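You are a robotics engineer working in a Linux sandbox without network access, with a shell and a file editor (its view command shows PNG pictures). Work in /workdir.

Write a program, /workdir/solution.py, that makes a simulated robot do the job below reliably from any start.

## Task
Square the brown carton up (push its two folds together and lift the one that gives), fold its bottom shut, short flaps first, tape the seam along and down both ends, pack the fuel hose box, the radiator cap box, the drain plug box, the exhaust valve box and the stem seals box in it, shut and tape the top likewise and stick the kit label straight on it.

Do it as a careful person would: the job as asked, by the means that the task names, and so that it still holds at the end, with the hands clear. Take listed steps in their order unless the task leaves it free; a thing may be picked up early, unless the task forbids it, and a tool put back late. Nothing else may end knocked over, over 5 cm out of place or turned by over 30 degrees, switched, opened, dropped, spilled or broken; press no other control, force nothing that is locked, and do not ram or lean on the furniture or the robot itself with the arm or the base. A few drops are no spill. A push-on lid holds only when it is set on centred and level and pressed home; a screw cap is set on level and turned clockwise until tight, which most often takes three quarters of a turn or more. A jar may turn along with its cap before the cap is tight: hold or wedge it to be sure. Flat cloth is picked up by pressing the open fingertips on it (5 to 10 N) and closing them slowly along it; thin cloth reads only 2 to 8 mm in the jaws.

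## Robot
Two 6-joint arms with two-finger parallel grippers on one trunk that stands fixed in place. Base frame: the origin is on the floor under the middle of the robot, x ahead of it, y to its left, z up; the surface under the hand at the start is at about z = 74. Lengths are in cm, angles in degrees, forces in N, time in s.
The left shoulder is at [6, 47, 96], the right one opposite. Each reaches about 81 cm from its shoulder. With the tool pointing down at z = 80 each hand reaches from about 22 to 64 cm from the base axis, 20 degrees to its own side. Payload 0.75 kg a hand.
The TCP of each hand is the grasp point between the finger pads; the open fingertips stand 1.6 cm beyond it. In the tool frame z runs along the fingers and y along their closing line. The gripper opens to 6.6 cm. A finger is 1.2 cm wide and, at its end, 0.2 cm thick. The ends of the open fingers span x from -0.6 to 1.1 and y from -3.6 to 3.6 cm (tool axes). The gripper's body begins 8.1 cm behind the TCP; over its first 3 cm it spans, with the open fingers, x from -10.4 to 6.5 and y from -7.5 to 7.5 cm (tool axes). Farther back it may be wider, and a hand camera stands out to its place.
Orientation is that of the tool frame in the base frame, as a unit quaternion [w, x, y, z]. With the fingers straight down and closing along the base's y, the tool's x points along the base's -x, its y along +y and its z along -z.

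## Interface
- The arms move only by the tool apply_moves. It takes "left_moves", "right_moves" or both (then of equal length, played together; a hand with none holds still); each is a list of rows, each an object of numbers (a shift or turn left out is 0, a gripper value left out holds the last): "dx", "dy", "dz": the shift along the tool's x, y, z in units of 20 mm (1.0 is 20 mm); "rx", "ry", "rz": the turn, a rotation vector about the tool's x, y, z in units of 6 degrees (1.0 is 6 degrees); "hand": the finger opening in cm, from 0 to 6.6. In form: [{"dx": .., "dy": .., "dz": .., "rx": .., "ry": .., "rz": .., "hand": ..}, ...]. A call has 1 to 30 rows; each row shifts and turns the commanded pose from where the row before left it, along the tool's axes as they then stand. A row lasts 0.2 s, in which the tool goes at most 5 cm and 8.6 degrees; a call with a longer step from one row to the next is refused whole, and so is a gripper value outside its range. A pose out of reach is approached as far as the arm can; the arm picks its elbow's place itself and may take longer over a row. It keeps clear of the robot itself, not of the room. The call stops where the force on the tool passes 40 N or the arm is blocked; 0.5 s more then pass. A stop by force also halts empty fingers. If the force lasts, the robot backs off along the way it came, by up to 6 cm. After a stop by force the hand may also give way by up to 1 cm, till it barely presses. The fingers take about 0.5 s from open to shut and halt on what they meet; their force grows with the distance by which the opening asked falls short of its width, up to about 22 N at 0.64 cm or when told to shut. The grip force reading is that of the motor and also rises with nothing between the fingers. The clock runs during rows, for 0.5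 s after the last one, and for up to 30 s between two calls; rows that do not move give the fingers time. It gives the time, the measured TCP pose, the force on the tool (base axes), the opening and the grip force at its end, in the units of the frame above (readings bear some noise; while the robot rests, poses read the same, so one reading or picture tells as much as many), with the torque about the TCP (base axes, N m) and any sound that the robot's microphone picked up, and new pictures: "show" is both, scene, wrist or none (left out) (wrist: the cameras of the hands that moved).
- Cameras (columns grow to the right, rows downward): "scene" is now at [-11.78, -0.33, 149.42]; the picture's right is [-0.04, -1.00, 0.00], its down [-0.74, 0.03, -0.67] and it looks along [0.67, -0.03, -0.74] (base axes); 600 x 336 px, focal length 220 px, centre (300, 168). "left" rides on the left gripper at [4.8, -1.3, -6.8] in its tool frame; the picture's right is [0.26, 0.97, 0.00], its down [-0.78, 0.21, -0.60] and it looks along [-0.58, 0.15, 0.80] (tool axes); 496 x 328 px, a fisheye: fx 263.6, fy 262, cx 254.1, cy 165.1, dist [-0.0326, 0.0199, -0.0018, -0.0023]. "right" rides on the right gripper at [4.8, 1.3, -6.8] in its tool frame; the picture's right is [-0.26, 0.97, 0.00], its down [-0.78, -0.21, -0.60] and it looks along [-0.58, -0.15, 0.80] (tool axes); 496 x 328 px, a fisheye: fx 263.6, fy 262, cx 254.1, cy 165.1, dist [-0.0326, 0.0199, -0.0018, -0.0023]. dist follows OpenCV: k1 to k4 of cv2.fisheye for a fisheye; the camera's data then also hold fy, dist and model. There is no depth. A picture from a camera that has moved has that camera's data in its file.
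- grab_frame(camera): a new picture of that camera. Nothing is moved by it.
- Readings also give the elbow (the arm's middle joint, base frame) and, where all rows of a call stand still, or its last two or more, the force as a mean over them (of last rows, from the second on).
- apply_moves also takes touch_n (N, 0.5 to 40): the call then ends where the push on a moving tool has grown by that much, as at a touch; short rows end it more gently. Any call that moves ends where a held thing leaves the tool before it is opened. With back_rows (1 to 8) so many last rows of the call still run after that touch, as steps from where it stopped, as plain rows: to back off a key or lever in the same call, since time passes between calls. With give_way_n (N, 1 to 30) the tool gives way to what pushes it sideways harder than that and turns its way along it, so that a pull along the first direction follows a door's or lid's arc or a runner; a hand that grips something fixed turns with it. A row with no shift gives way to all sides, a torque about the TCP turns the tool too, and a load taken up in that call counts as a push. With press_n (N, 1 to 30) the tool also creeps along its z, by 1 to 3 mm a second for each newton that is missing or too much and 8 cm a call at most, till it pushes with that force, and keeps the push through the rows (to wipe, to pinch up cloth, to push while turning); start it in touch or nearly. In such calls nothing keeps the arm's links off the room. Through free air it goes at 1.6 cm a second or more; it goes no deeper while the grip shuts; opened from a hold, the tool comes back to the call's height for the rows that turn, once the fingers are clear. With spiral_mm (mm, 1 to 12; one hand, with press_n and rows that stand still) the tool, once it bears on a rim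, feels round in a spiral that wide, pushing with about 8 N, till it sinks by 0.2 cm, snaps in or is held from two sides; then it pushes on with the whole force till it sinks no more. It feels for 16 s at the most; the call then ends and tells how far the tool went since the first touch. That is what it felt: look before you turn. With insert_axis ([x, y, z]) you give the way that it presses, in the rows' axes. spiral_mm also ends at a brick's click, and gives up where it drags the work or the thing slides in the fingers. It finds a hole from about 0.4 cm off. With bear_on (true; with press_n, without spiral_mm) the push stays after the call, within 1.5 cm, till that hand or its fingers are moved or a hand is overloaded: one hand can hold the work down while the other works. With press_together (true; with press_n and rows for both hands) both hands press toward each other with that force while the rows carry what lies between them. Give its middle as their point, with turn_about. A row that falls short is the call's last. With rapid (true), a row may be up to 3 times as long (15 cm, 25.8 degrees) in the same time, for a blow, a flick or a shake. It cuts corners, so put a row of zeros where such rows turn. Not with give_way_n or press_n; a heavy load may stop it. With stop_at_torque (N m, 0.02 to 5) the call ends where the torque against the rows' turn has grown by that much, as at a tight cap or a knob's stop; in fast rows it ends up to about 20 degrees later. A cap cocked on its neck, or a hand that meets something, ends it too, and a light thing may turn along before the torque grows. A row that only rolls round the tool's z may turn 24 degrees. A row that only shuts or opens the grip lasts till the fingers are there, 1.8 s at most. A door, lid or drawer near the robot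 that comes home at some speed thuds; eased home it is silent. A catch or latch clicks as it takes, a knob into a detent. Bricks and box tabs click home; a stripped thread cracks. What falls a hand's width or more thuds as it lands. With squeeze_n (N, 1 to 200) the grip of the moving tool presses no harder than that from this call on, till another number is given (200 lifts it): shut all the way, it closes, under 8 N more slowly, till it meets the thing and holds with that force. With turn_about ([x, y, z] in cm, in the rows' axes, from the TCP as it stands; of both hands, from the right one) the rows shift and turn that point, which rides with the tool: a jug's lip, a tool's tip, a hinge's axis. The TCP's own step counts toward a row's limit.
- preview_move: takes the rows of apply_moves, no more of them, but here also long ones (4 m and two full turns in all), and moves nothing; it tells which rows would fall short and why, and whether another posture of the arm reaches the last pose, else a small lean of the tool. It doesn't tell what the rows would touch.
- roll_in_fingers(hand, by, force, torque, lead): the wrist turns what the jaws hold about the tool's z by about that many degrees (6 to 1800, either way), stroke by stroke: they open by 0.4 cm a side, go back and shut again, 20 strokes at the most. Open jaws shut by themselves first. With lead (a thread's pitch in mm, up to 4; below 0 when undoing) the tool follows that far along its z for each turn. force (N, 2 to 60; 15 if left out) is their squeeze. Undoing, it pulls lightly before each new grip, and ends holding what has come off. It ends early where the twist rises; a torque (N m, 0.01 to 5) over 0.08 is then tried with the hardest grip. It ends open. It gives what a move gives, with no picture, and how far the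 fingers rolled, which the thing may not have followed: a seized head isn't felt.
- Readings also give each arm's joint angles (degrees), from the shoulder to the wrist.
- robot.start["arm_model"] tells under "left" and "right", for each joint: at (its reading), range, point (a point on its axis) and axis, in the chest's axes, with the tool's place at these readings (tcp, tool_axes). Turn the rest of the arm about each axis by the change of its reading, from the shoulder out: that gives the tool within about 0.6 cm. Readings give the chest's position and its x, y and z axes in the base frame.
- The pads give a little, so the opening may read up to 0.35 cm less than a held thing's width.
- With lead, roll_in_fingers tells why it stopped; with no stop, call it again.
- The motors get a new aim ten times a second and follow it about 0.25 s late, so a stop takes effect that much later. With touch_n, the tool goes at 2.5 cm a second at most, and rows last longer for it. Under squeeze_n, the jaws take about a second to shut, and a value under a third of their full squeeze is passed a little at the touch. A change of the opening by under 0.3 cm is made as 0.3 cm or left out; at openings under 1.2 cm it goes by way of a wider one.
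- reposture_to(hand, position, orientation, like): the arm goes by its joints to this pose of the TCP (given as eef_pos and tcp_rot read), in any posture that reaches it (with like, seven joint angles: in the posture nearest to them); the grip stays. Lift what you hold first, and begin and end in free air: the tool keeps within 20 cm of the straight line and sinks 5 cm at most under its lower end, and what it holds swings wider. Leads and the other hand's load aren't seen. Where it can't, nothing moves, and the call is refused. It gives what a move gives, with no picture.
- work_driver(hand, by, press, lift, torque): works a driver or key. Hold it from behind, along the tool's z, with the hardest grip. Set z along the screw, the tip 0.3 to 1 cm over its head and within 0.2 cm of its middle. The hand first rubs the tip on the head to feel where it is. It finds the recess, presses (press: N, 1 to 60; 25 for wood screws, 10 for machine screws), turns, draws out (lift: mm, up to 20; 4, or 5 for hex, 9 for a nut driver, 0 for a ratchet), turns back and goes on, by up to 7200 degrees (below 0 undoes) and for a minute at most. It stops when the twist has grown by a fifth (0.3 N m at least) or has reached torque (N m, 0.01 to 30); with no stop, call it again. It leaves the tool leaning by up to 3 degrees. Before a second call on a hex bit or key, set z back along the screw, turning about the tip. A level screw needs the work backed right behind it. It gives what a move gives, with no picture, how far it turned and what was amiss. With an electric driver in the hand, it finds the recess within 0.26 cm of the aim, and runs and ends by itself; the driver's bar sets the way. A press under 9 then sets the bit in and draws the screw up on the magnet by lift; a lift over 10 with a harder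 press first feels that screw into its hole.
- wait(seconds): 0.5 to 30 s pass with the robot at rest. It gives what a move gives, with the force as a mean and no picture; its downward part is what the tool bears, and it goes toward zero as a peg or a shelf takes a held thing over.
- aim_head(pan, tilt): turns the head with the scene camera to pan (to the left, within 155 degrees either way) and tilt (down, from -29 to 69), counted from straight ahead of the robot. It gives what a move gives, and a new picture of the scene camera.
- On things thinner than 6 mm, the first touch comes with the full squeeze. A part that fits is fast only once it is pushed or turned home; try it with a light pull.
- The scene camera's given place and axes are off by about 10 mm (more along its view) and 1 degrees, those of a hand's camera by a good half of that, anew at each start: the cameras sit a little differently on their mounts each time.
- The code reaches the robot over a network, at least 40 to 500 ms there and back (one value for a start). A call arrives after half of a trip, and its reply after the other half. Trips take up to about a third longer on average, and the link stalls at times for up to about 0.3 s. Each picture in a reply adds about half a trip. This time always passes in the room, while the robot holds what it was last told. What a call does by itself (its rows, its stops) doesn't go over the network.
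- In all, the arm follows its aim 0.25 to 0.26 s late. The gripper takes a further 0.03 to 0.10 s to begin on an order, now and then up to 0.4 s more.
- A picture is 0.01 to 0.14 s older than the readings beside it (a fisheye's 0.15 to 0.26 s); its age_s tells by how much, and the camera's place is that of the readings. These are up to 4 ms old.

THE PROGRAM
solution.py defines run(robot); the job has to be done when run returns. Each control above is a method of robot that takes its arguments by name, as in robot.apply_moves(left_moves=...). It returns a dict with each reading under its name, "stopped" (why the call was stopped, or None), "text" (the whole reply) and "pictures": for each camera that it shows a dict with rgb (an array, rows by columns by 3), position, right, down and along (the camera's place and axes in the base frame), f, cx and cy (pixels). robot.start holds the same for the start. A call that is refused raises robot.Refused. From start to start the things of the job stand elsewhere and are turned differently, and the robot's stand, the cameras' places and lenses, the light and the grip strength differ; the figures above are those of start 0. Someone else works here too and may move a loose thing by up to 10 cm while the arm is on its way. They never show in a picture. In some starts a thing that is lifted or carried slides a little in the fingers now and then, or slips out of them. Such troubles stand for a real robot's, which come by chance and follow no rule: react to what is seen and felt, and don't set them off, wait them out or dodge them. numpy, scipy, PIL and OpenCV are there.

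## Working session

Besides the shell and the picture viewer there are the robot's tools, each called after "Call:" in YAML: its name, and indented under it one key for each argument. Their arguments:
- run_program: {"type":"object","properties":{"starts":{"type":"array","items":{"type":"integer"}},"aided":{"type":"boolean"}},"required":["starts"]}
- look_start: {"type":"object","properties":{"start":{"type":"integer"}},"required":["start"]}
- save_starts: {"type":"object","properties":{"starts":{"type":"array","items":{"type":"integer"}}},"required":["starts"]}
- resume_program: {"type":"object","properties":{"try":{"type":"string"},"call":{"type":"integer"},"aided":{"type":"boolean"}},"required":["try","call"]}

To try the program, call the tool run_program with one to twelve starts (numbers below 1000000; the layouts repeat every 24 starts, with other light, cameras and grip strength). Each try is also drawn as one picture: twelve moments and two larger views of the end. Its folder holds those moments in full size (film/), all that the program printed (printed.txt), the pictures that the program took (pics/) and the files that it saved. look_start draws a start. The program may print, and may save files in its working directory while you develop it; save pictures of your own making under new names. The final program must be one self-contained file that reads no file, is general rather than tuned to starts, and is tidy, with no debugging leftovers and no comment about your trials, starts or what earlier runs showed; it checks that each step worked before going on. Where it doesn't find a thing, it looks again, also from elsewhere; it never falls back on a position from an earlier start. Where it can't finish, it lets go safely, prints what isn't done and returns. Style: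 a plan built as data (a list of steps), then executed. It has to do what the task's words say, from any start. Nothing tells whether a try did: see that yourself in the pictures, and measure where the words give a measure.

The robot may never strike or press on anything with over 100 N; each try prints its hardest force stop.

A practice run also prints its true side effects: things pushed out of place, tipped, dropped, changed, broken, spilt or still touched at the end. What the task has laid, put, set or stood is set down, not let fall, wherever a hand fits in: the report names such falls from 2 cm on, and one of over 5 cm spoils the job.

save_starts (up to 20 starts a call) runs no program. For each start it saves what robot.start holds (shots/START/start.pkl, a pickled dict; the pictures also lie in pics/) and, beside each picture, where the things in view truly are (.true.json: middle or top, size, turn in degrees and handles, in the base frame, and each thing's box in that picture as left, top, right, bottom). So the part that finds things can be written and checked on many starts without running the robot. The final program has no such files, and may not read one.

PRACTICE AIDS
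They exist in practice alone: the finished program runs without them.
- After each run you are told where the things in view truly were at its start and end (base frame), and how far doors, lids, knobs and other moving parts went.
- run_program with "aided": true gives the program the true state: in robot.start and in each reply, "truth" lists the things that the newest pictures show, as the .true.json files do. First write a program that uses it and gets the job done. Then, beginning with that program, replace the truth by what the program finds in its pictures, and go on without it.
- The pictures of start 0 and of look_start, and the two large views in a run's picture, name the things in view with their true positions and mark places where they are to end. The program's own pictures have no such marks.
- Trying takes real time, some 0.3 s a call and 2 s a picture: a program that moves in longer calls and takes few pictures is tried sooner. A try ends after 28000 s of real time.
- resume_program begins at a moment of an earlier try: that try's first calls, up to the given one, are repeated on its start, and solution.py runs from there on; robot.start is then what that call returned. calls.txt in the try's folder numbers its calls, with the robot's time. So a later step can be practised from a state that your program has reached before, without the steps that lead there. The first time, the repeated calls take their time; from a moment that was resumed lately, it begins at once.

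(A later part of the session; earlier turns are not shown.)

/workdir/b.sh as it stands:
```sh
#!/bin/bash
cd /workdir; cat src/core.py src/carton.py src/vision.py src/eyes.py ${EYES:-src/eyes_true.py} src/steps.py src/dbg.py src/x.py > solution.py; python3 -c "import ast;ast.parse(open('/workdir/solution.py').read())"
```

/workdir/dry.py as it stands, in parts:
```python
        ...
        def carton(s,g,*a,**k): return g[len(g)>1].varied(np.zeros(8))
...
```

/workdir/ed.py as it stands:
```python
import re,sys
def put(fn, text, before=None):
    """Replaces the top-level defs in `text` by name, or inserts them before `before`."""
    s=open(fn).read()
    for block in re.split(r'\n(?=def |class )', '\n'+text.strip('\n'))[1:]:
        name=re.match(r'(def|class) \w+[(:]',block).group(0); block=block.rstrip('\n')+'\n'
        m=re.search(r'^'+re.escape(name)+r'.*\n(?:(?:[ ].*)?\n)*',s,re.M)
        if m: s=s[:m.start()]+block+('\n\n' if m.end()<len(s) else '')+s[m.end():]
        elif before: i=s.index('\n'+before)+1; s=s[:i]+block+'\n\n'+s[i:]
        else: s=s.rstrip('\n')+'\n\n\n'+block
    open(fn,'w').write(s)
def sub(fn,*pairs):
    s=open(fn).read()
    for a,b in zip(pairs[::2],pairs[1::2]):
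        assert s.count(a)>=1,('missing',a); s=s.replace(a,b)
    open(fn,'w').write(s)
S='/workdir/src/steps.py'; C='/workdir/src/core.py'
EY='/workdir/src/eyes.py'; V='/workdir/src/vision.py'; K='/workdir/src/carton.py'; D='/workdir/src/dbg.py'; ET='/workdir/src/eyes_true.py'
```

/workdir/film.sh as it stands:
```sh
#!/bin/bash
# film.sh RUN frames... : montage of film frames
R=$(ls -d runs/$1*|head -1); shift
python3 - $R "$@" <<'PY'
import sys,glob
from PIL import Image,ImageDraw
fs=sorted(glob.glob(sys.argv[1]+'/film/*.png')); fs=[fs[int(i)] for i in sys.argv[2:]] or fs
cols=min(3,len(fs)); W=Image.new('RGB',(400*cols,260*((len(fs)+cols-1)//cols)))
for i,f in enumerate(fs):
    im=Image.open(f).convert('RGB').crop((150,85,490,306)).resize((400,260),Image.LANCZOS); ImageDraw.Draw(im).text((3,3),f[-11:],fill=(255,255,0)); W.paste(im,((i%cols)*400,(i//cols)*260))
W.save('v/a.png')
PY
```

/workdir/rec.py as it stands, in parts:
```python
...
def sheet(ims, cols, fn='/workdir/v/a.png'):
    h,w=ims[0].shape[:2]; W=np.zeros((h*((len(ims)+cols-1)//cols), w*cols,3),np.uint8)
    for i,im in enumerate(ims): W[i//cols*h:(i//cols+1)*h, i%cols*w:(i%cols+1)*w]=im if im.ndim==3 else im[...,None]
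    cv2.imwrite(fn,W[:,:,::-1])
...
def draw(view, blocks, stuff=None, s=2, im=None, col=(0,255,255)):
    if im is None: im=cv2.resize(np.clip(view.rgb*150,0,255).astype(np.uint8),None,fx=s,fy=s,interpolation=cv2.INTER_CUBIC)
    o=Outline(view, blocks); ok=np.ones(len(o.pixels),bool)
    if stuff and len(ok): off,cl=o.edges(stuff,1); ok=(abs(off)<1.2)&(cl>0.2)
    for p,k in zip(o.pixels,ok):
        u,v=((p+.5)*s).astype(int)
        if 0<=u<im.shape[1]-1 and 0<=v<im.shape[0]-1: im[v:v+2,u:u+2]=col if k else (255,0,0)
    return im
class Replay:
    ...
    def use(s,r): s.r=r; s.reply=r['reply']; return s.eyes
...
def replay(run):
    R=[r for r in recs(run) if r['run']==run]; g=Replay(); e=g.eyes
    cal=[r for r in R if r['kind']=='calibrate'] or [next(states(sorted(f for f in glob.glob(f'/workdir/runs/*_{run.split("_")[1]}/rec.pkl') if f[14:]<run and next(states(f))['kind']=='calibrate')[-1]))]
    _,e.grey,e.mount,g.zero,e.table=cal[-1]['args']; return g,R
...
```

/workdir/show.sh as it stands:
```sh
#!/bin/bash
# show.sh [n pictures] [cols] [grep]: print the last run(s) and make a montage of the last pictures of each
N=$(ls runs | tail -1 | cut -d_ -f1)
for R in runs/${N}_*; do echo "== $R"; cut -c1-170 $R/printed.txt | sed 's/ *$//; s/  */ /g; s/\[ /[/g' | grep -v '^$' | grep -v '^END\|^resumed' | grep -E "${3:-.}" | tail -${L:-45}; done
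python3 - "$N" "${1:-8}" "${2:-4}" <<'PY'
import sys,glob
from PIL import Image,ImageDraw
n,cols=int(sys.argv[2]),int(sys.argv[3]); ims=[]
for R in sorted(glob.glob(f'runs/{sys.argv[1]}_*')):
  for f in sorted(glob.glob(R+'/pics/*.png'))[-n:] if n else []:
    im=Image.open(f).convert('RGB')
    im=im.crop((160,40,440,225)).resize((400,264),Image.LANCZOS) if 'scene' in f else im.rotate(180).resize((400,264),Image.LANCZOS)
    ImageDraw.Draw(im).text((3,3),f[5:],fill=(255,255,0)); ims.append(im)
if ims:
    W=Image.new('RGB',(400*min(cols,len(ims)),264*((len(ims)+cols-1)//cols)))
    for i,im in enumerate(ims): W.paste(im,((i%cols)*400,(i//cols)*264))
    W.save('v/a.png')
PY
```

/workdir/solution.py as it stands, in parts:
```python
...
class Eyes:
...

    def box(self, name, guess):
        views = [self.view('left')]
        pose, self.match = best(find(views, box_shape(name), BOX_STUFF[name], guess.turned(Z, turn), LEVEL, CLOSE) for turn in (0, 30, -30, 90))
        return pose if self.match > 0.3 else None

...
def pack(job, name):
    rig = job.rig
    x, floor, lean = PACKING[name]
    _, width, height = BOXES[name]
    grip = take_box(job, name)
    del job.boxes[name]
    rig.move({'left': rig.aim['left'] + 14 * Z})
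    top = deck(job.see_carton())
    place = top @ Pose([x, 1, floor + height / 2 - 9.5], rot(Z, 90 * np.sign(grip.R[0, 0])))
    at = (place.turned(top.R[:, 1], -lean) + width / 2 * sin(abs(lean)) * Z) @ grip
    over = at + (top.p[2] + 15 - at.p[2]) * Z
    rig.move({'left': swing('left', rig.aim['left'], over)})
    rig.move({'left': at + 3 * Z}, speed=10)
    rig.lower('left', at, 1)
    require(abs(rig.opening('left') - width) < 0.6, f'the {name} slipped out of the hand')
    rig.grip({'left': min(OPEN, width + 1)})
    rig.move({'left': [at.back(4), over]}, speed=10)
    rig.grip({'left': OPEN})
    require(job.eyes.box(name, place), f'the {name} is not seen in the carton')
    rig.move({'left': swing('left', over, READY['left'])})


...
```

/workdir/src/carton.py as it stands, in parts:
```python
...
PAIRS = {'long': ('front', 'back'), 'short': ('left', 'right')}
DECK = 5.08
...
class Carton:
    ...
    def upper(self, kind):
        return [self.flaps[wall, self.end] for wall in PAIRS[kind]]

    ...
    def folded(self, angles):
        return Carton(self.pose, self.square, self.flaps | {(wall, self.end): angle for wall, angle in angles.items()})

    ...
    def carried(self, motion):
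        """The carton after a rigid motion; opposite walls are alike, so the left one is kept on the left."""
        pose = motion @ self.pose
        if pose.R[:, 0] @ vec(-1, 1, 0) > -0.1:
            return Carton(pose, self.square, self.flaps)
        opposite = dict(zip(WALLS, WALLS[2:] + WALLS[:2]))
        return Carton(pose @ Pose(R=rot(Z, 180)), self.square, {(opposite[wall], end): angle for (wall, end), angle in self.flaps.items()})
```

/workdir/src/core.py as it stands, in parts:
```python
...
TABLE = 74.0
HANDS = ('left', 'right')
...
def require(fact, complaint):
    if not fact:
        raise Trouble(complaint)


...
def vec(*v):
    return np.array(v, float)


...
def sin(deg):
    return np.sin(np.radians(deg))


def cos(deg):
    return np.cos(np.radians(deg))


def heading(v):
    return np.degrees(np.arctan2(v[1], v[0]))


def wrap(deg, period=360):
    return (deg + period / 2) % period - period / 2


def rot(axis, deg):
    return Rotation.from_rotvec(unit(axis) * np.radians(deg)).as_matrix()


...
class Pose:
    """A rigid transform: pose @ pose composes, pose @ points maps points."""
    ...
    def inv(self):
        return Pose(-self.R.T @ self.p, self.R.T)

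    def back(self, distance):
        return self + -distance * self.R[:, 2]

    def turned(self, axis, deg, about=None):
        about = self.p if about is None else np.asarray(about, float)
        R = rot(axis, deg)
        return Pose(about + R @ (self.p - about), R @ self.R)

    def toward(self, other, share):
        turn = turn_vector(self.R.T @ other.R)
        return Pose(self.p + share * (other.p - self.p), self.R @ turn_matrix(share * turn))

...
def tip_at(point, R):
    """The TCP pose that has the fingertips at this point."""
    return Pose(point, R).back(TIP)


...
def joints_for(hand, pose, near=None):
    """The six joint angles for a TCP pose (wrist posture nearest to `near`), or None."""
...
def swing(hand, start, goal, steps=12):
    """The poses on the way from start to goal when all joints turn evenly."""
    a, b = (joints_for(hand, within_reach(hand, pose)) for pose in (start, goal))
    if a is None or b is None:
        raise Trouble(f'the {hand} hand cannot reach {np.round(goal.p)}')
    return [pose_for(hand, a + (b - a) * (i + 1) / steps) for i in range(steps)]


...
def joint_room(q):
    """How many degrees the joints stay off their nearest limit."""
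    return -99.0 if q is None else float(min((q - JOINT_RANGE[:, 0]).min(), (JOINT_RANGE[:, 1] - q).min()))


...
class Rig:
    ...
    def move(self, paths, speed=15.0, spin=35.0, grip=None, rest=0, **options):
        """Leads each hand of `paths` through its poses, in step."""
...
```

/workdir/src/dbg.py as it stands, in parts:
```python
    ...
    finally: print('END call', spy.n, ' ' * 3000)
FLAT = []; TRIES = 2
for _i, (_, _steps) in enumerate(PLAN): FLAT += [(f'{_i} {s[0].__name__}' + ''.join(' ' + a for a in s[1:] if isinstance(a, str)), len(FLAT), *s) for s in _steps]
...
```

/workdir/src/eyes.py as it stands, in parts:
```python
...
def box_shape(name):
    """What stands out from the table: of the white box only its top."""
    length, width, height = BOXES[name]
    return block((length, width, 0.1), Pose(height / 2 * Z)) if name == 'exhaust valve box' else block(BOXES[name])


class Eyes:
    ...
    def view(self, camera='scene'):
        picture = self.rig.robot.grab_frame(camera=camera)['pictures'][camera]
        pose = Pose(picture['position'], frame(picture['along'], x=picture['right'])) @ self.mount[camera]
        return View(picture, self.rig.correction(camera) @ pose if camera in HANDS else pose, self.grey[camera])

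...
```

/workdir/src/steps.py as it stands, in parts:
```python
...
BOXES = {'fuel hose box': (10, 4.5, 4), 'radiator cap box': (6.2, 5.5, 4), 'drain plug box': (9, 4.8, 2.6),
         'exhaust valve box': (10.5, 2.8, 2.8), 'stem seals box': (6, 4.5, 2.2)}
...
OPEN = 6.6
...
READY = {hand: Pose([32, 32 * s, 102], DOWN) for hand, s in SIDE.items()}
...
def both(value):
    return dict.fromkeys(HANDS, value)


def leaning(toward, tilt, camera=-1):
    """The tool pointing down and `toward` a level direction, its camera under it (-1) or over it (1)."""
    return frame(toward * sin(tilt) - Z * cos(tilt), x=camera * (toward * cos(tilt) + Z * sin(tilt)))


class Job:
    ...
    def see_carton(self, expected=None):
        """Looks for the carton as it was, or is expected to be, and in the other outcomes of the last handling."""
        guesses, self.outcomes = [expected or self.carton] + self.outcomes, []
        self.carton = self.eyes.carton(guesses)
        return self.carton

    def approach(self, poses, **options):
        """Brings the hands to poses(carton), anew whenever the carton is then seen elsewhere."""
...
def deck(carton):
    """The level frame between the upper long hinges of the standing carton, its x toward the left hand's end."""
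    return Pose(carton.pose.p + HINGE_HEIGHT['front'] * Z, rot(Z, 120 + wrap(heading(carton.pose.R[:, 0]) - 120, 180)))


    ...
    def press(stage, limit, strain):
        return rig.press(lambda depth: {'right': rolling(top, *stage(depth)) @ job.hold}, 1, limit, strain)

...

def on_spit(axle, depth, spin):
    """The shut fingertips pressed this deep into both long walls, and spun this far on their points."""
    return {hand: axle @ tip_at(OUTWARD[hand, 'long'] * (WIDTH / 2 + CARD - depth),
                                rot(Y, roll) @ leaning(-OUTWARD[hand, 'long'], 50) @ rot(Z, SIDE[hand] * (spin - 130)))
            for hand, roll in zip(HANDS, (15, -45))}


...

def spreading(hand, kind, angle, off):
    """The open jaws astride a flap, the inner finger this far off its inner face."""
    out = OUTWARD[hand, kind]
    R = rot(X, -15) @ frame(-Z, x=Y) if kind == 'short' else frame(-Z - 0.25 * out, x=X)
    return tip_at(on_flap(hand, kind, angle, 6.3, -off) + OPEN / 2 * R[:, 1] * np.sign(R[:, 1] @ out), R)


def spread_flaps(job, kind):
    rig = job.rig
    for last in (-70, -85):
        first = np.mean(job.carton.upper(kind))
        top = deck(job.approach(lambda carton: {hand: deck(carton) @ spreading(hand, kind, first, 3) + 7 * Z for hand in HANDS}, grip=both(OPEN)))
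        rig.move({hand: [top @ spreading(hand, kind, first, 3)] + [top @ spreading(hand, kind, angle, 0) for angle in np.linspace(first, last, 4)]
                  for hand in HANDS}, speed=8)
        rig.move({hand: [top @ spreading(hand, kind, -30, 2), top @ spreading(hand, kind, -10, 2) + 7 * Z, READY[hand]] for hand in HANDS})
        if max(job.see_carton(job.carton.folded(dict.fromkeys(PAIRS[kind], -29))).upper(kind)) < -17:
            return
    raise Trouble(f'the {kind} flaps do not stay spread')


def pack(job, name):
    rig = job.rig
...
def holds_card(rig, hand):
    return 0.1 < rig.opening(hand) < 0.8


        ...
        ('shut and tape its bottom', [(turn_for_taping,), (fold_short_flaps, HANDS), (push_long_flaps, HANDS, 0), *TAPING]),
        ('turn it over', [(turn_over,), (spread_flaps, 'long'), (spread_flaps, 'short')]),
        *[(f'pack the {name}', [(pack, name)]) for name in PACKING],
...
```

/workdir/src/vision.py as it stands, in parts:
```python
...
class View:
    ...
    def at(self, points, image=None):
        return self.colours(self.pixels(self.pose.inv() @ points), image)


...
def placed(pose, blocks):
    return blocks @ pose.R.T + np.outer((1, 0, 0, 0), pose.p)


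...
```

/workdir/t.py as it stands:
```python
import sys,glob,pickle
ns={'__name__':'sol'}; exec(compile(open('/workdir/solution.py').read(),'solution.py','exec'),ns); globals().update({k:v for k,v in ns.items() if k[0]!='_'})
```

View /workdir/v/a.png

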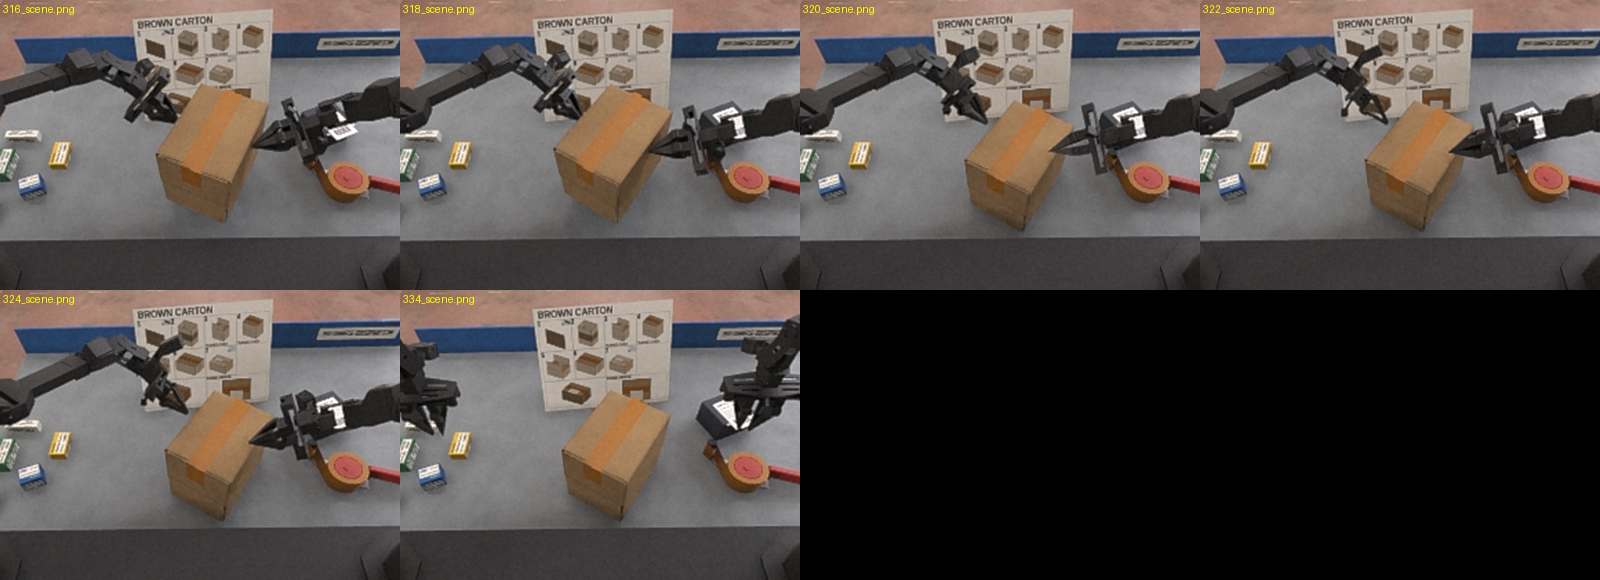

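```bash
cd /workdir && for r in 087 088 089 090; do ls -d runs/$r*; sed -n '/^def extra(job):$/,$p' runs/$r*/solution.py | tail -22 | cut -c1-200 | head -22; grep -v '^  [a-z_]*:[0-9]' runs/$r*/printed.txt | sed 's/  */ /g' | cut -c1-120 | head -24; done 2>&1 | head -130
```

```text
runs/087_start2
def extra(job):
    rig=job.rig; pose=job.carton.pose
    here=Pose(pose @ (4.3 * Z), rot(Z, 145 + wrap(heading(pose.R[:, 1]) - 55, 180))) @ Pose(1.2 * pose.R[2, 2] * X)
    rig.move({hand: swing(hand, rig.aim[hand], pose + 6 * Z) for hand, pose in on_spit(here, -6, 0).items()}, grip=both(0))
    rig.move(on_spit(here, -3, 0))
    depth = rig.press(lambda depth: on_spit(here, depth, 0), 0.5, 3, 1); print(depth)
    for z in (0,1,2,3,5,7,9):
        rig.move(on_spit(here + z * Z, depth, 3*z), speed=4); snap(rig,'scene','right'); c=true_carton(rig)
        print(z,[c.pose.inv()@rig.pose(h).back(-TIP).p for h in HANDS],rig.force('left'),cstr(c)[:50])
resumed 0.059999999999991616 (244, 13) ../085_start2/state3.pkl
0.8214310234335322
0 [array([-2.3, 9.2, 4.3]), array([-1.3, -9.2, 4.8])] [ 0.5 14.4 2.5] p [36. -4.8 87.6] yaw 154 tilt 180 sq 88 B[f90 b9
1 [array([-2.3, 9.2, 3.6]), array([-1.4, -9.2, 3.9])] [ 6.8 9.2 -2.9] p [36. -4.7 87.6] yaw 153 tilt 180 sq 88 B[f90 b9
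2 [array([-2.4, 9.1, 2.4]), array([-1.5, -9.2, 2.9])] [11.2 7.4 -3.7] p [36. -4.6 87.6] yaw 153 tilt 180 sq 88 B[f90 b9
3 [array([-2.4, 9.1, 1.5]), array([-1.5, -9.2, 1.8])] [ 9. 8.6 -4. ] p [36. -4.6 87.6] yaw 153 tilt 180 sq 88 B[f90 b9
5 [array([-2.4, 9.1, -0.5]), array([-1.6, -9.1, -0.3])] [ 6.4 7.8 -3.4] p [36. -4.5 87.6] yaw 153 tilt 180 sq 88 B[f90 b
7 [array([-2.3, 9.1, -2.4]), array([-1.5, -9.1, -2.3])] [ 3.9 7.4 -2.9] p [36. -4.6 87.6] yaw 152 tilt 180 sq 88 B[f90 b
9 [array([-2.2, 9. , -4.5]), array([-1.5, -9. , -4.6])] [ 4.4 8.3 -3.7] p [36. -4.7 87.6] yaw 152 tilt 180 sq 88 B[f90 r
END call 269 
runs/088_start2
def extra(job):
    rig=job.rig
    def ax():
        snap(rig); pose=true_carton(rig).carried(Pose()).pose
        return Pose(pose @ (0 * Z), rot(Z, 145 + wrap(heading(pose.R[:, 1]) - 55, 180)))
    rig.move({hand: swing(hand, rig.aim[hand], pose + 6 * Z) for hand, pose in on_spit(ax(), -6, 0).items()}, grip=both(0))
    for w,spin,st in [(0,0,1),(0,0,.5),(0,0,1.8),(0,40,1),(0,90,1),(0,130,1),(1.5,130,1),(1.5,40,1),(1.5,0,1)]:
        here=ax(); rig.move(on_spit(here, -3, spin),grip=both(w))
        depth = rig.press(lambda depth: on_spit(here, depth, spin), 0, 3, st)
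        rig.move(on_spit(here + 2.5 * Z, depth, spin), speed=4); snap(rig); c=true_carton(rig)
        print('R',w,spin,st,round(depth,1),rig.lag('left'),rig.lag('right'),cstr(c)[:42])
        rig.move(on_spit(here, depth, spin), speed=4); rig.move(on_spit(here, -3, spin))
resumed 0.059999999999991616 (244, 13) ../085_start2/state3.pkl
R 0 0 1 0.8 [ 1.6 1.3 -0.4] [-0.4 -0.2 -0.7] p [36. -4.6 87.6] yaw 152 tilt 180 sq 88 
R 0 0 0.5 0.3 [ 0.9 0.8 -0.3] [-0.2 -0.1 -0.4] p [36.1 -4.3 87.6] yaw 153 tilt 180 sq 88 
R 0 0 1.8 1.6 [ 2.7 2.2 -0.4] [-0.6 -0.4 -1. ] p [37. -3.5 87.6] yaw 150 tilt 180 sq 88 
R 0 40 1 1.1 [ 1.5 1.3 -0.4] [-0.3 -0.2 -0.6] p [37. -3.3 87.6] yaw 150 tilt 180 sq 88 
R 0 90 1 1.0 [ 1.5 1.3 -0.3] [-0.3 -0.1 -0.6] p [37.3 -2.8 87.6] yaw 149 tilt 180 sq 88 
R 0 130 1 1.0 [ 1.5 1.4 -0.2] [-0.5 -0.1 -0.7] p [37.6 -2.4 87.6] yaw 147 tilt 180 sq 88 
R 1.5 130 1 1.0 [ 1.5 1.3 -0.4] [-0.4 -0.1 -0.7] p [38.1 -2. 87.6] yaw 146 tilt 180 sq 88 
R 1.5 40 1 0.7 [ 1.5 1.4 -0.4] [-0.4 -0.1 -0.7] p [38.4 -1.6 89.8] yaw 147 tilt 179 sq 88 
R 1.5 0 1 0.5 [ 1.5 1.5 -0.3] [-0.3 -0.1 -0.8] p [38.9 -1.1 87.8] yaw 150 tilt 179 sq 88 
END call 318 
runs/089_start2
def extra(job):
    rig=job.rig
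    def ax():
        snap(rig); pose=true_carton(rig).carried(Pose()).pose
        return Pose(pose @ (-1 * Z), rot(Z, 145 + wrap(heading(pose.R[:, 1]) - 55, 180)))
    rig.move({hand: swing(hand, rig.aim[hand], pose + 6 * Z) for hand, pose in on_spit(ax(), -6, 0).items()}, grip=both(0))
    for lean in (50,62,70,78):
      for w in (0,1.5,4):
        out=[]
        for spin in (10,40,85,130):
          try:
            here=ax(); rig.move(spit(here, -3, spin,lean),grip=both(w))
            depth = rig.press(lambda depth: spit(here, depth, spin,lean), -.5, 3, 1)
            rig.move(spit(here + 3 * Z, depth, spin,lean), speed=4); snap(rig); c=true_carton(rig); rig.robot.wait(seconds=1.5); snap(rig); d=true_carton(rig)
            out.append(f'{c.pose.p[2]-87.6:.1f}/{d.pose.p[2]-87.6:.1f} t{np.degrees(np.arccos(-d.pose.R[2,2])):.0f}')
            rig.move(spit(here, depth, spin,lean), speed=4); rig.move(spit(here, -3, spin,lean))
          except Trouble as x: out.append(str(x)[:20])
        print('R',lean,w,out)
resumed 0.059999999999991616 (244, 13) ../085_start2/state3.pkl
R 50 0 ['2.6/2.6 t9', '2.5/2.5 t1', '2.4/2.4 t6', '0.0/0.0 t0']
R 50 1.5 ['2.6/2.6 t1', '2.5/2.5 t1', '2.6/2.6 t1', '0.0/0.0 t0']
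R 50 4 ['2.6/2.6 t12', '2.5/2.5 t0', '2.4/2.4 t8', '0.2/0.2 t1']
R 62 0 ['0.1/0.1 t0', '0.0/0.0 t0', '0.0/0.0 t0', '0.0/0.0 t0']
R 62 1.5 ['0.0/0.0 t0', '2.9/2.9 t1', '0.1/0.1 t0', '0.0/0.0 t0']
R 62 4 ['0.3/0.3 t2', '2.7/2.7 t2', '0.7/0.7 t4', '0.3/0.3 t2']
R 70 0 ['1.6/1.7 t7', '2.0/2.0 t3', '2.2/2.2 t3', '2.2/2.2 t4']
R 70 1.5 ['2.4/2.4 t3', '2.6/2.6 t2', '2.3/2.3 t3', '2.4/2.4 t2']
R 70 4 ['2.6/2.6 t1', '2.6/2.6 t1', '2.1/2.1 t5', '2.2/2.2 t2']
 !! short at call 657 ["hed as far as the arm can: row 4 (row 4: the arm would meet the robot's body; short by 0.0 cm an
R 78 0 ['2.9/2.9 t2', '2.6/2.6 t1', '2.7/2.7 t1', 'a move was stopped: ']
 !! short at call 669 ["hed as far as the arm can: row 2 (row 2: the arm would meet the robot's body; short by 0.3 cm an
 !! short at call 673 ["hed as far as the arm can: row 3 (row 3: the arm would meet the robot's body; short by 0.2 cm an
 !! short at call 677 ["hed as far as the arm can: row 2 (row 2: the arm would meet the robot's body; short by 0.0 cm an
 !! short at call 681 ["hed as far as the arm can: row 3 (row 3: the arm would meet the robot's body; short by 0.1 cm an
R 78 1.5 ['2.6/2.6 t3', 'a move was stopped: ', 'a move was stopped: ', 'a move was stopped: ', 'a move was stopped: ']
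 !! short at call 685 ["hed as far as the arm can: row 2 (row 2: the arm would meet the robot's body; short by 0.1 cm an
 !! short at call 689 ["hed as far as the arm can: row 1 (row 1: the arm would meet the robot's body; short by 0.6 cm an
 !! short at call 693 ["hed as far as the arm can: row 2 (row 2: the arm would meet the robot's body; short by 0.1 cm an
 !! short at call 697 ["hed as far as the arm can: row 1 (row 1: the arm would meet the robot's body; short by 0.1 cm an
R 78 4 ['a move was stopped: ', 'a move was stopped: ', 'a move was stopped: ', 'a move was stopped: ']
END call 699 
runs/090_start1
def extra(job):
    rig, top = job.rig, deck(job.carton)
    def roll(*stages, speed=5):
        for stage in stages:
            rig.move({'right': [rolling(top, *stage) @ job.hold]}, speed=speed, spin=25); h=rig.heard; snap(rig)
            c=true_carton(rig); Q=deck(c).inv()@true_gun(rig, rig.pose('right') @ job.hold.inv())
            print('R',stage,Q.p,'lean %.0f side %.0f yaw %.0f'%(heading((Q.R[2,1], Q.R[0,1])),heading((Q.R[2,1], Q.R[1,1])),heading(Q.R[:,2])-90),rig.lag('right'),rig.force('right').round(),rig.openin
    def sight(): job.hold = job.eyes.held_gun(job.hold)
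    sight()
    roll((-17, 2, -15), (-16.5, -4.5, -20), speed=8)
    sight()
    roll((-11, -4.5, -20), (-11, -1, -20), (-11.8, 1, -20), (-12.5, 3, -20), (-11.3, 2.8, -3))
    sight()
    roll((-11, 0.7, -3), (-9.5, 0.7, -3), (-8, 0.7, -2), (-6, 0.7, -1), (-3, 0.7, 0))
resumed 0.08000000000001473 (206, 11) ../085_start1/state3.pkl
 gun at [-18. -3.5 3.4] eye [ 0.4 -0.2 0.5] hold [ 3.3 17.7 -0.5] -38 0.61
R (-17, 2, -15) [-16.9 -1.2 1.6] lean -14 side 3 yaw -1 [ 0.1 -0.1 0.1] [-11. -4. -9.] 2.18 
R (-16.5, -4.5, -20) [-16.6 -0.5 -5.1] lean -19 side 1 yaw -2 [ 0.1 -0.3 -0.1] [ 3. 1. -1.] 2.18 
 gun at [-16.6 -0.5 -5.1] eye [0.3 0.8 0.5] hold [ 3.3 17.8 -0.4] -39 0.64
R (-11, -4.5, -20) [-13.6 -0.6 -5.9] lean -12 side 2 yaw -2 [ 0.6 -0.8 0. ] [14. 1. -2.] 2.3 
R (-11, -1, -20) [-13.6 -1. -1.7] lean -12 side 3 yaw -4 [ 0.5 -0.6 0.8] [-4. -5. -8.] 2.29 
R (-11.8, 1, -20) [-13.8 -0.8 -0.3] lean -13 side 2 yaw -4 [ 0.4 -0.5 0. ] [-9. -4. -8.] 2.26 
R (-12.5, 3, -20) [-12.9 -1.1 2.3] lean -18 side 2 yaw -3 [ 0.3 -0.1 0. ] [-11. -4. -10.] 2.18 heard: rip
R (-11.3, 2.8, -3) [-11.4 -0.7 2.2] lean -2 side 2 yaw -1 [-0. 0. -0.1] [9. 5. 0.] 2.18 
 gun at [-11.4 -0.7 2.2] eye [0.9 1.2 0.8] hold [ 3.5 17.7 -0.7] -40 0.59
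R (-11, 0.7, -3) [-11.1 -1.2 1.4] lean -2 side 3 yaw -3 [-0.2 -0.3 1.3] [7. 3. 5.] 2.18 
R (-9.5, 0.7, -3) [-9.8 -1.2 1.4] lean -1 side 3 yaw -2 [-0.2 -0.2 1.3] [8. 4. 6.] 2.18 
R (-8, 0.7, -2) [-8.1 -1.2 1.5] lean -1 side 3 yaw -3 [-0.2 -0.3 1.3] [6. 4. 5.] 2.18 heard: rip
R (-6, 0.7, -1) [-6.1 -1.6 1.5] lean -0 side 4 yaw -4 [-0.1 -0.2 1.3] [6. 4. 5.] 2.18 heard: rip
R (-3, 0.7, 0) [-3.2 -1. 1.5] lean 1 side 3 yaw -0 [ 0. -0.2 1.3] [5. 4. 5.] 2.18 heard: rip
END call 236 
```

```bash
cd /workdir && python3 - <<'E'
from ed import *
import re
s=open(S).read()
a=s.index('def on_spit'); b=s.index('def spreading')
s=s[:a]+'''REST_HEIGHTS = (13.62, 12.35, 5.2)
ROLL_GRIPS = (tip_at([9, -8.7, -9.4], leaning(-X, 68)), tip_at([10, -8.7, 0], leaning(-X, 85)))


def level(carton):
    """The level frame in the carton's middle, its y across the long walls, toward the right hand."""
    return Pose(carton.pose.p, rot(Z, 145 + wrap(heading(carton.pose.R[:, 1]) - 55, 180)))


def quarters(carton):
    """By how many quarter turns the carton is off standing bottom up."""
    return round(1 + carton.pose.R[2, 2])


def roll_over(job, quarter):
    """Rolls the carton a quarter turn over its far end, by the left one of its long top flaps."""
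    rig, grip = job.rig, ROLL_GRIPS[quarter]
    if quarters(job.carton) > quarter:
        return
    rig.move({'left': swing('left', rig.aim['left'], level(job.carton) @ (grip + vec(10, -6, 9)))}, grip={'left': 4})
    here = level(job.approach(lambda carton: {'left': level(carton) @ (grip + vec(9, -2, 3))}))
    if quarter == 0:
        steady = here @ tip_at([-2, 2, DECK], leaning(-Y, 35))
        rig.move({'right': [steady + 8 * Z, steady + 3 * Z]}, grip={'right': OPEN})
        rig.press(lambda depth: {'right': steady + -depth * Z}, 1, 3, 1.8)
    rig.move({'left': [here @ (grip + 5 * X), here @ grip]}, speed=5)
    rig.grip({'left': 0}, squeeze_n=200)
    rig.move({'right': [rig.aim['right'] + 8 * Z, READY['right']]})
    require(holds_card(rig, 'left'), 'the top flap was missed')
    there = (job.bench + (1 - quarter) * vec(3, 7, 0)).turned(Z, 8 * (1 - quarter))
    way = []
    for angle, lift in zip(range(0, 91, 10), [0.5] + 9 * [1]):
        pose = here.toward(there, angle / 90) @ Pose(R=rot(Y, -angle))
        pose.p[2] = TABLE + REST_HEIGHTS[quarter] * cos(angle) + REST_HEIGHTS[quarter + 1] * sin(angle) + lift
        way.append(pose @ grip)
    job.outcomes = [job.carton.carried(pose @ here.inv())]
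    rig.move({'left': way + [way[-1] + -Z]}, speed=8, spin=25)
    rig.grip({'left': 4})
    rig.move({'left': [way[-1].back(7), way[-1].back(7) + 12 * Y]})
    require(quarters(job.see_carton()) > quarter, 'the carton did not roll over')


'''+s[b:]
s=s.replace("[(turn_over,), ","[(roll_over, 0), (roll_over, 1), ")
open(S,'w').write(s)
E
./b.sh; H=145 ./dry.py 098_start1 260; H=145 ./dry.py 094_start4 264;  H=140 ./dry.py 094_start2 269; H=140 ./dry.py 094_start5
```

```text
4 roll_over 4 left roll_over:1344 [44.0, 39.0, 34.0, 11.0, 122.0, 19.0]
DRY FAIL 098_start1 4 roll_over the left hand cannot reach [26. 22. 92.] [  82.5   14.8  160.5 -124.1   82.3  176.1] ["roll_over:1326 here = level(job.approach(lambda carton: {'left': level(carton) @ (gri", 'approach:869 self.rig.move(poses(self.carton), **options)']
4 roll_over 2 left roll_over:1344 [45.0, 39.0, 35.0, 7.0, 124.0, 19.0]
DRY FAIL 094_start4 4 roll_over the left hand cannot reach [26. 22. 92.] [  82.5   15.2  160.5 -124.1   82.6  176.4] ["roll_over:1326 here = level(job.approach(lambda carton: {'left': level(carton) @ (gri", 'approach:869 self.rig.move(poses(self.carton), **options)']
4 roll_over 2 left roll_over:1344 [43.0, 40.0, 33.0, 8.0, 124.0, 15.0]
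DRY FAIL 094_start2 4 roll_over the left hand cannot reach [28. 25. 94.] [  66.4    5.9  166.6 -145.    78.8  175.7] ["roll_over:1326 here = level(job.approach(lambda carton: {'left': level(carton) @ (gri", 'approach:869 self.rig.move(poses(self.carton), **options)']
DRY FAIL 094_start5 4 roll_over the left hand cannot reach [30. 19. 88.] [  58.6   10.1  156.  -158.8   54.9  174.6] ["roll_over:1325 rig.move({'left': swing('left', rig.aim['left'], level(job.carton) @ ("]
```

```bash
cd /workdir && cat > tk.py <<'E'
from t import *
H=REST_HEIGHTS
def path(here,there,q,grip):
    way=[here@(grip+vec(9,-2,3)),here@(grip+5*X)]
    for a in range(0,91,15):
        P=here.toward(there,a/90)@Pose(R=rot(Y,-a)); P.p[2]=TABLE+H[q]*cos(a)+H[q+1]*sin(a)+1; way.append(P@grip)
    return way
def room(way): return min(joint_room(joints_for('left',P)) for P in way)
out=[]
starts=[Pose([x,y,87.6],rot(Z,h)) for x,y,h in ((36,-5,143),(39,-7,155),(39,-7,143),(37,5,143),(37,5,155))]
for x,y,h in product((35,38,41),(0,4,8),(150,160,170,180)):
    mid=Pose([x,y,86.35],rot(Z,h))
    r0=max((round(min(room(path(s,mid,0,tip_at([9,-8.7,-9.4],leaning(-X,90-p)))) for s in starts)),p) for p in (18,22))
    r1=max((round(min(room(path(mid,Pose([36,yy,79],rot(Z,he)),1,tip_at([10,-8.7,z],leaning(-X,90-p,c)))) for yy in (-5,5))),p,z,c,he) for p,z,c,he in product((5,15),(-3,0,3),(-1,1),(145,152)))
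    out.append((min(r0[0],r1[0]),x,y,h,r0,r1))
print(*sorted(out)[::-1][:14],sep='\n')
for s in starts: print(joints_for('left',s@tip_at([9,-8.7,-9.4],leaning(-X,68))), (s@tip_at([18,-10.7,-6.4],leaning(-X,68))).back(20).p)
E
python3 tk.py
```

```text
(-5, 41, 8, 180, (-5, 22), (12, 5, -3, 1, 152))
(-5, 41, 8, 170, (-5, 22), (12, 5, -3, 1, 152))
(-5, 41, 8, 160, (-5, 22), (12, 5, -3, 1, 152))
(-5, 41, 8, 150, (-5, 22), (12, 5, -3, 1, 152))
(-5, 41, 4, 180, (-5, 22), (15, 5, 0, -1, 152))
(-5, 41, 4, 170, (-5, 22), (12, 5, -3, 1, 152))
(-5, 41, 4, 160, (-5, 22), (12, 5, -3, 1, 152))
(-5, 41, 4, 150, (-5, 22), (12, 5, -3, 1, 152))
(-5, 41, 0, 180, (-5, 22), (20, 5, -3, -1, 152))
(-5, 41, 0, 170, (-5, 22), (13, 5, 0, -1, 152))
(-5, 41, 0, 160, (-5, 22), (12, 5, -3, 1, 152))
(-5, 41, 0, 150, (-5, 22), (12, 5, -3, 1, 152))
(-5, 38, 8, 180, (-5, 22), (12, 5, -3, 1, 152))
(-5, 38, 8, 170, (-5, 22), (12, 5, -3, 1, 152))
[  66.4   39.   128.3 -147.2   57.1  172.6] [12.1 26.4 89.3]
[  72.9   42.1  116.6 -122.8   55.   160.8] [ 9.1 18.8 89.3]
[  63.    40.7  121.6 -149.1   52.4  170.3] [15.1 24.4 89.3]
[  53.4   37.3  144.6 -163.8   69.8 -179.4] [13.1 36.4 89.3]
[  69.    37.2  141.8 -135.7   67.3  179.3] [ 7.1 30.8 89.3]
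```

```bash
cd /workdir && python3 - <<'E'
from ed import *
s=open(S).read()
a=s.index('REST_HEIGHTS = '); b=s.index('def spreading')
s=s[:a]+'''REST_HEIGHTS = (13.62, 8.85, 5.2)
ROLL_GRIPS = (tip_at([12.2, -5.4, -14.4], leaning(Y, 65)), tip_at([12.2, -10, -6], leaning(Y, 72)))


def quarters(carton):
    """By how many quarter turns the carton is off standing bottom up."""
    return round(1 + carton.pose.R[2, 2])


def roll_over(job, quarter):
    """Rolls the carton a quarter turn to the right by a short top flap; a finger first pushes the long one aside."""
    rig, grip = job.rig, ROLL_GRIPS[quarter]
    if quarters(job.carton) > quarter:
        return
    rig.move({'left': swing('left', rig.aim['left'], deck(job.carton) @ (grip + vec(0, -14, 14)))}, grip={'left': 4})
    here = deck(job.approach(lambda carton: {'left': deck(carton) @ (grip + vec(0, -10, 3))}))
    if quarter == 0:
        steady = here @ tip_at([5, 6.5, 0], leaning(-Y, 30))
        rig.move({'right': [steady + 9 * Z, steady + 3 * Z]}, grip={'right': OPEN})
        rig.press(lambda depth: {'right': steady + -depth * Z}, 1, 3, 1.8)
    rig.move({'left': [here @ (grip + -5 * Y), here @ grip]}, speed=5)
    rig.grip({'left': 0}, squeeze_n=200)
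    rig.move({'right': [rig.aim['right'] + 8 * Z, READY['right']]})
    require(holds_card(rig, 'left'), 'the top flap was missed')
    way = []
    for angle in range(0, 91, 10):
        pose = here.toward(job.bench, angle / 90) @ Pose(R=rot(X, -angle))
        pose.p[2] = TABLE + REST_HEIGHTS[quarter] * cos(angle) + REST_HEIGHTS[quarter + 1] * sin(angle)
        way.append(pose @ Pose(DECK * Z) @ grip)
    job.outcomes = [job.carton.carried(way[-1] @ (here @ grip).inv())]
    rig.move({'left': [pose + Z for pose in way] + way[-1:]}, speed=8, spin=25)
    rig.grip({'left': 4})
    rig.move({'left': [way[-1].back(8), way[-1].back(8) + 14 * Y]})
    require(quarters(job.see_carton()) > quarter, 'the carton did not roll over')


'''+s[b:]
open(S,'w').write(s)
put(S,'''
def spread_flaps(job, kind):
    rig = job.rig
    for last in (-70, -85, None):
        first = max(job.carton.upper(kind))
        if first < -17:
            return
        require(last, f'the {kind} flaps do not stay spread')
        top = deck(job.approach(lambda carton: {hand: deck(carton) @ spreading(hand, kind, first, 2.5) + 7 * Z for hand in HANDS}, grip=both(OPEN)))
        rig.move({hand: [top @ spreading(hand, kind, first, 2.5)] + [top @ spreading(hand, kind, angle, 0) for angle in np.linspace(first, last, 4)]
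                  for hand in HANDS}, speed=8)
        rig.move({hand: [top @ spreading(hand, kind, -30, 2), top @ spreading(hand, kind, -10, 2) + 7 * Z, READY[hand]] for hand in HANDS})
        job.see_carton(job.carton.folded(dict.fromkeys(PAIRS[kind], -29)))
''')
E
./b.sh; H=145 ./dry.py 098_start1 260; H=145 ./dry.py 094_start4 264;  H=140 ./dry.py 094_start2 269; H=143 ./dry.py 094_start5
```

```text
dry ok 098_start1 496
dry ok 094_start4 515
10 fold_long_top_flaps 4 right push_long_flaps:1471 [59.0, -7.0, 154.0, 171.0, 22.0, -147.0]
dry ok 094_start2 509
dry ok 094_start5 844
```

```bash
cd /workdir && sed -i "s/TRIES = 2/TRIES = 1/" solution.py
```

```text
(no output)
```

Call:
resume_program:
  try: "098_start1"
  call: 260
  aided: true

```text
start 1: the program ran to its end; ended at 716 s after 109 calls; force stops 0; side effects: none; picture: runs/100_start1/film.png
truly, at the start (base frame, cm): fuel hose box middle [43.6, 32.1, 76.0], turned -37.0 degrees; brown carton inside top [41.0, -3.5, 82.8], turned -104.0 degrees; radiator cap box middle [38.1, 45.1, 76.0], turned 112.0 degrees; drain plug box middle [34.7, 22.9, 75.3], turned 1.0 degrees; exhaust valve box middle [52.3, 15.8, 75.4], turned 106.0 degrees; stem seals box middle [31.3, 31.8, 75.1], turned 11.0 degrees; kit label middle [55.9, -44.1, 81.5], turned -66.0 degrees; brown carton back wall middle [41.4, -21.1, 75.2], turned to 178.0 degrees (shut 90.0, open 0.0); brown carton back bottom flap middle [32.2, -18.8, 75.2], turned to 0.0 degrees (shut 90.0, open 0.0); brown carton front bottom flap middle [36.3, -2.3, 74.2], turned to 0.0 degrees (shut 90.0, open 0.0); brown carton back top flap middle [50.5, -23.3, 75.2], turned to 0.0 degrees (shut 90.0, open 0.0); brown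 carton left wall middle [46.2, -1.1, 74.9], turned to 2.0 degrees (shut 90.0, open 0.0); brown carton left bottom flap middle [37.5, 1.0, 74.9], turned to 0.0 degrees (shut 90.0, open 0.0); brown carton front top flap middle [54.5, -6.8, 74.2], turned to 0.0 degrees (shut 90.0, open 0.0); brown carton left top flap middle [54.9, -3.3, 74.9], turned to 0.0 degrees (shut 90.0, open 0.0); red tape gun middle [37.1, -47.2, 76.9], turned 70.0 degrees
truly, at the end (base frame, cm): brown carton middle [39.9, 1.8, 79.2], turned -37.0 degrees; fuel hose box middle [46.4, 55.5, 76.0], turned 0.0 degrees; brown carton inside top [34.6, -5.1, 74.8], turned -37.0 degrees; radiator cap box middle [38.1, 45.1, 76.0], turned 112.0 degrees; drain plug box middle [27.6, -1.9, 76.0], turned 54.0 degrees; exhaust valve box middle [36.5, -7.6, 76.0], turned 53.0 degrees; stem seals box middle [30.6, 55.7, 75.1], turned 0.0 degrees; kit label middle [55.9, -44.1, 81.5], turned -66.0 degrees; brown carton back top flap middle [28.6, -14.0, 88.1], turned to -27.4 degrees (shut 90.0, open 0.0); brown carton right top flap middle [46.3, -13.9, 87.7], turned to -28.8 degrees (shut 90.0, open 0.0); red tape gun middle [37.0, -47.5, 76.9], turned 71.0 degrees; brown carton back wall middle [29.8, -12.4, 79.2], turned to 92.0 degrees (shut 90.0, open 0.0); brown carton front top flap middle [41.0, 3.3, 88.2], turned to -26.4 degrees (shut 90.0, open 0.0); brown carton right wall middle [44.5, -12.7, 79.2], turned to 88.0 degrees (shut 90.0, open 0.0); brown carton left top flap middle [23.4, 3.3, 87.7], turned to -29.2 degrees (shut 90.0, open 0.0); brown carton back bottom flap middle [32.4, -9.0, 74.2], turned to 90.3 degrees (shut 90.0, open 0.0)
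truly, parts that move: brown carton back wall turns from 90 (shut) to 0 (open) degrees: 178 at the start, 92 to 178 on the way, 92 at the end; brown carton back bottom flap turns from 90 (shut) to 0 (open) degrees: 0 at the start, 0 to 90.3 on the way, 90.3 at the end; brown carton front bottom flap turns from 90 (shut) to 0 (open) degrees: 0 at the start, 0 to 90.4 on the way, 90.3 at the end; brown carton back top flap turns from 90 (shut) to 0 (open) degrees: 0 at the start, -58.9 to 35.9 on the way, -27.4 at the end; brown carton left wall turns from 90 (shut) to 0 (open) degrees: 2 at the start, 2 to 88 on the way, 88 at the end; brown carton left bottom flap turns from 90 (shut) to 0 (open) degrees: 0 at the start, 0 to 97.7 on the way, 90.1 at the end; brown carton front top flap turns from 90 (shut) to 0 (open) degrees: 0 at the start, -56.5 to 3.6 on the way, -26.4 at the end; brown carton left top flap turns from 90 (shut) to 0 (open) degrees: 0 at the start, -62.3 to 0.3 on the way, -29.2 at the end
```

```bash
cd /workdir && L=90 ./show.sh 0; ./film.sh 100 6 7 8 9 10 11
```

```text
== runs/100_start1
 T: p [37.1 -6.2 87.6] yaw 154 tilt 180 sq 88 B[f90 b90 l98] T[]
 roll_over:1325 r e [0.1 0.6 1.5] F [0 2 15] w6.6
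 roll_over:1325 r e [0.2 0.7 1.9] F [-1 1 19] w6.6
 roll_over:1326 l e [0.4 0.8 -0.6] F [-1 9 -2] w4.0
 roll_over:1327 l e [0.4 0.6 -0.5] F [0 7 0] w0.3
 T: p [36.3 -7.6 82.9] yaw 144 tilt 90 sq 88 B[f90 b90 l96] T[b18] EYE [-0.3 0.3 -0. 0.7 0.4 0. 0. -17.7 0. ] 61.56
@277 t542 4 roll_over
 T: p [36.3 -7.6 82.9] yaw 143 tilt 90 sq 88 B[r91 b90 l96] T[b18] EYE [-0.3 0.3 -0. 0.7 0.4 -1.2 0. -17.7 0. ] 70.86
 T: p [35.6 -5.7 79.2] yaw 142 tilt 0 sq 88 B[f90 b90] T[b18]
@291 t569 4 roll_over
 T: p [35.6 -5.7 79.2] yaw 142 tilt 0 sq 88 B[f90 b90] T[b18]
 spread_flaps:1357 l e [-0.5 -0.7 0.8] F [-1 -3 8] w6.6 r e [0.3 0.4 0.7] F [4 5 6] w6.6
 T: p [35.3 -5.8 79.2] yaw 143 tilt 0 sq 88 B[b90] T[f-26 b-27]
@300 t585 4 spread_flaps long
 T: p [35.2 -5.8 79.2] yaw 143 tilt 0 sq 88 B[l94] T[f-26 b-27]
 spread_flaps:1357 l e [0.5 -0.2 0.7] F [2 -6 4] w6.6 r e [-0. 0.5 0.8] F [-4 1 4] w6.6
 T: p [35. -5.4 79.2] yaw 143 tilt 0 sq 88 B[b90] T[f-26 r-29 b-27 l-29]
@309 t602 4 spread_flaps short
 !! stop at call 315 row 3 (left hand): the held thing left the tool; the commanded p
 T: p [35. -5.4 79.2] yaw 143 tilt 0 sq 88 B[r91 b90] T[r-29 b-27]
@341 t664 5 pack drain plug box
 T: p [34.8 -5.3 79.2] yaw 143 tilt 0 sq 88 B[r91 b90] T[r-29 b-27]
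 EYE box exhaust v None 0.05
TROUBLE pack:1381 the exhaust valve box is not seen in the carton
 T: p [34.8 -5.3 79.2] yaw 143 tilt 0 sq 88 B[b90] T[f-26 r-29 b-27 l-29] EYE [-0.5 0.4 0.5 0.7 0.9 2.2 3. 2.9 125.2] 153.4
@369 t714 withdrawn
GAVE UP
```

View /workdir/v/a.png

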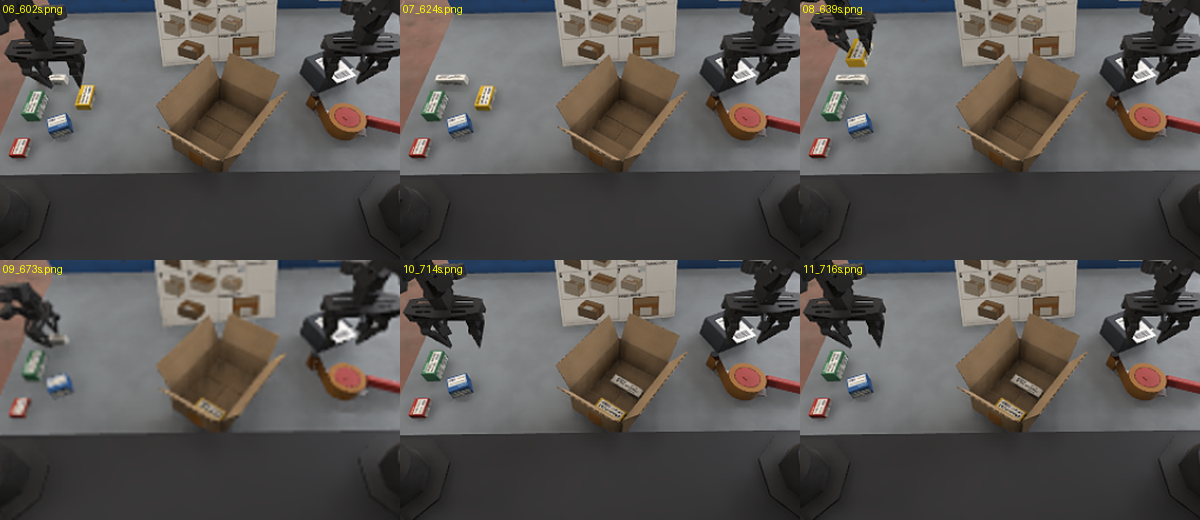

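```bash
cd /workdir && python3 - <<'E'
from rec import *
ims=[]
g,R=replay('100_start1')
for r in R:
    if r['kind']=='box' and r['args'][1].p[1]<10:
        e=g.use(r); v=e.view('left'); n,P=r['args']; ims.append(draw(v,placed(P,box_shape(n)),s=1))
        print(n,v.at(P@np.array([[x,y,BOXES[n][2]/2] for x in(-3,3) for y in (0,1,4)])).round(2).tolist())
sheet(ims,2)
E
```

```text
drain plug box [[1.0800000429153442, 0.9900000095367432, 0.8700000047683716], [1.2999999523162842, 1.1699999570846558, 1.0099999904632568], [0.4399999976158142, 0.3499999940395355, 0.25999999046325684], [1.350000023841858, 1.25, 1.1299999952316284], [1.3300000429153442, 1.2000000476837158, 1.0], [0.5199999809265137, 0.4099999964237213, 0.3100000023841858]]
exhaust valve box [[1.3799999952316284, 1.2799999713897705, 1.149999976158142], [1.3200000524520874, 1.2200000286102295, 1.1100000143051147], [0.7400000095367432, 0.5799999833106995, 0.4000000059604645], [0.9100000262260437, 0.8199999928474426, 0.7599999904632568], [1.2400000095367432, 1.1299999952316284, 1.0199999809265137], [0.6600000262260437, 0.5, 0.3499999940395355]]
```

View /workdir/v/a.png

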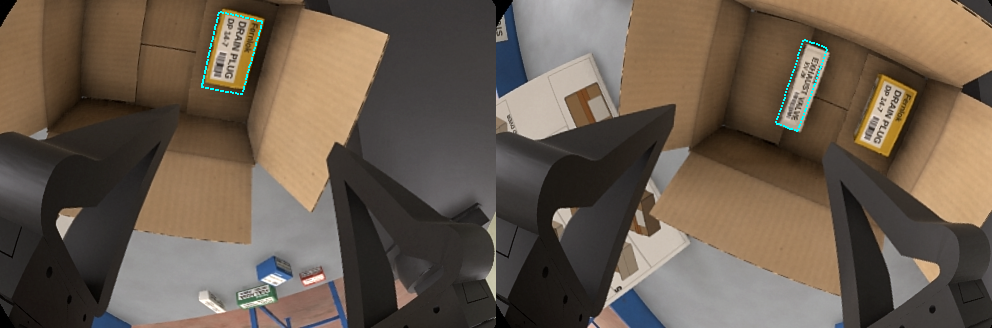

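```bash
cd /workdir && python3 - <<'E'
from ed import *
sub(EY,"""    def box(self, name, guess):
        views = [self.view('left')]
""","""    def box(self, name, guess, light=1):
        views = [self.view('left')]
        views[0].rgb /= light
""")
sub(S,"job.eyes.box(name, place)","job.eyes.box(name, place, 0.65)")
E
./b.sh; sed -i "s/TRIES = 2/TRIES = 1/" solution.py
```

```text
(no output)
```

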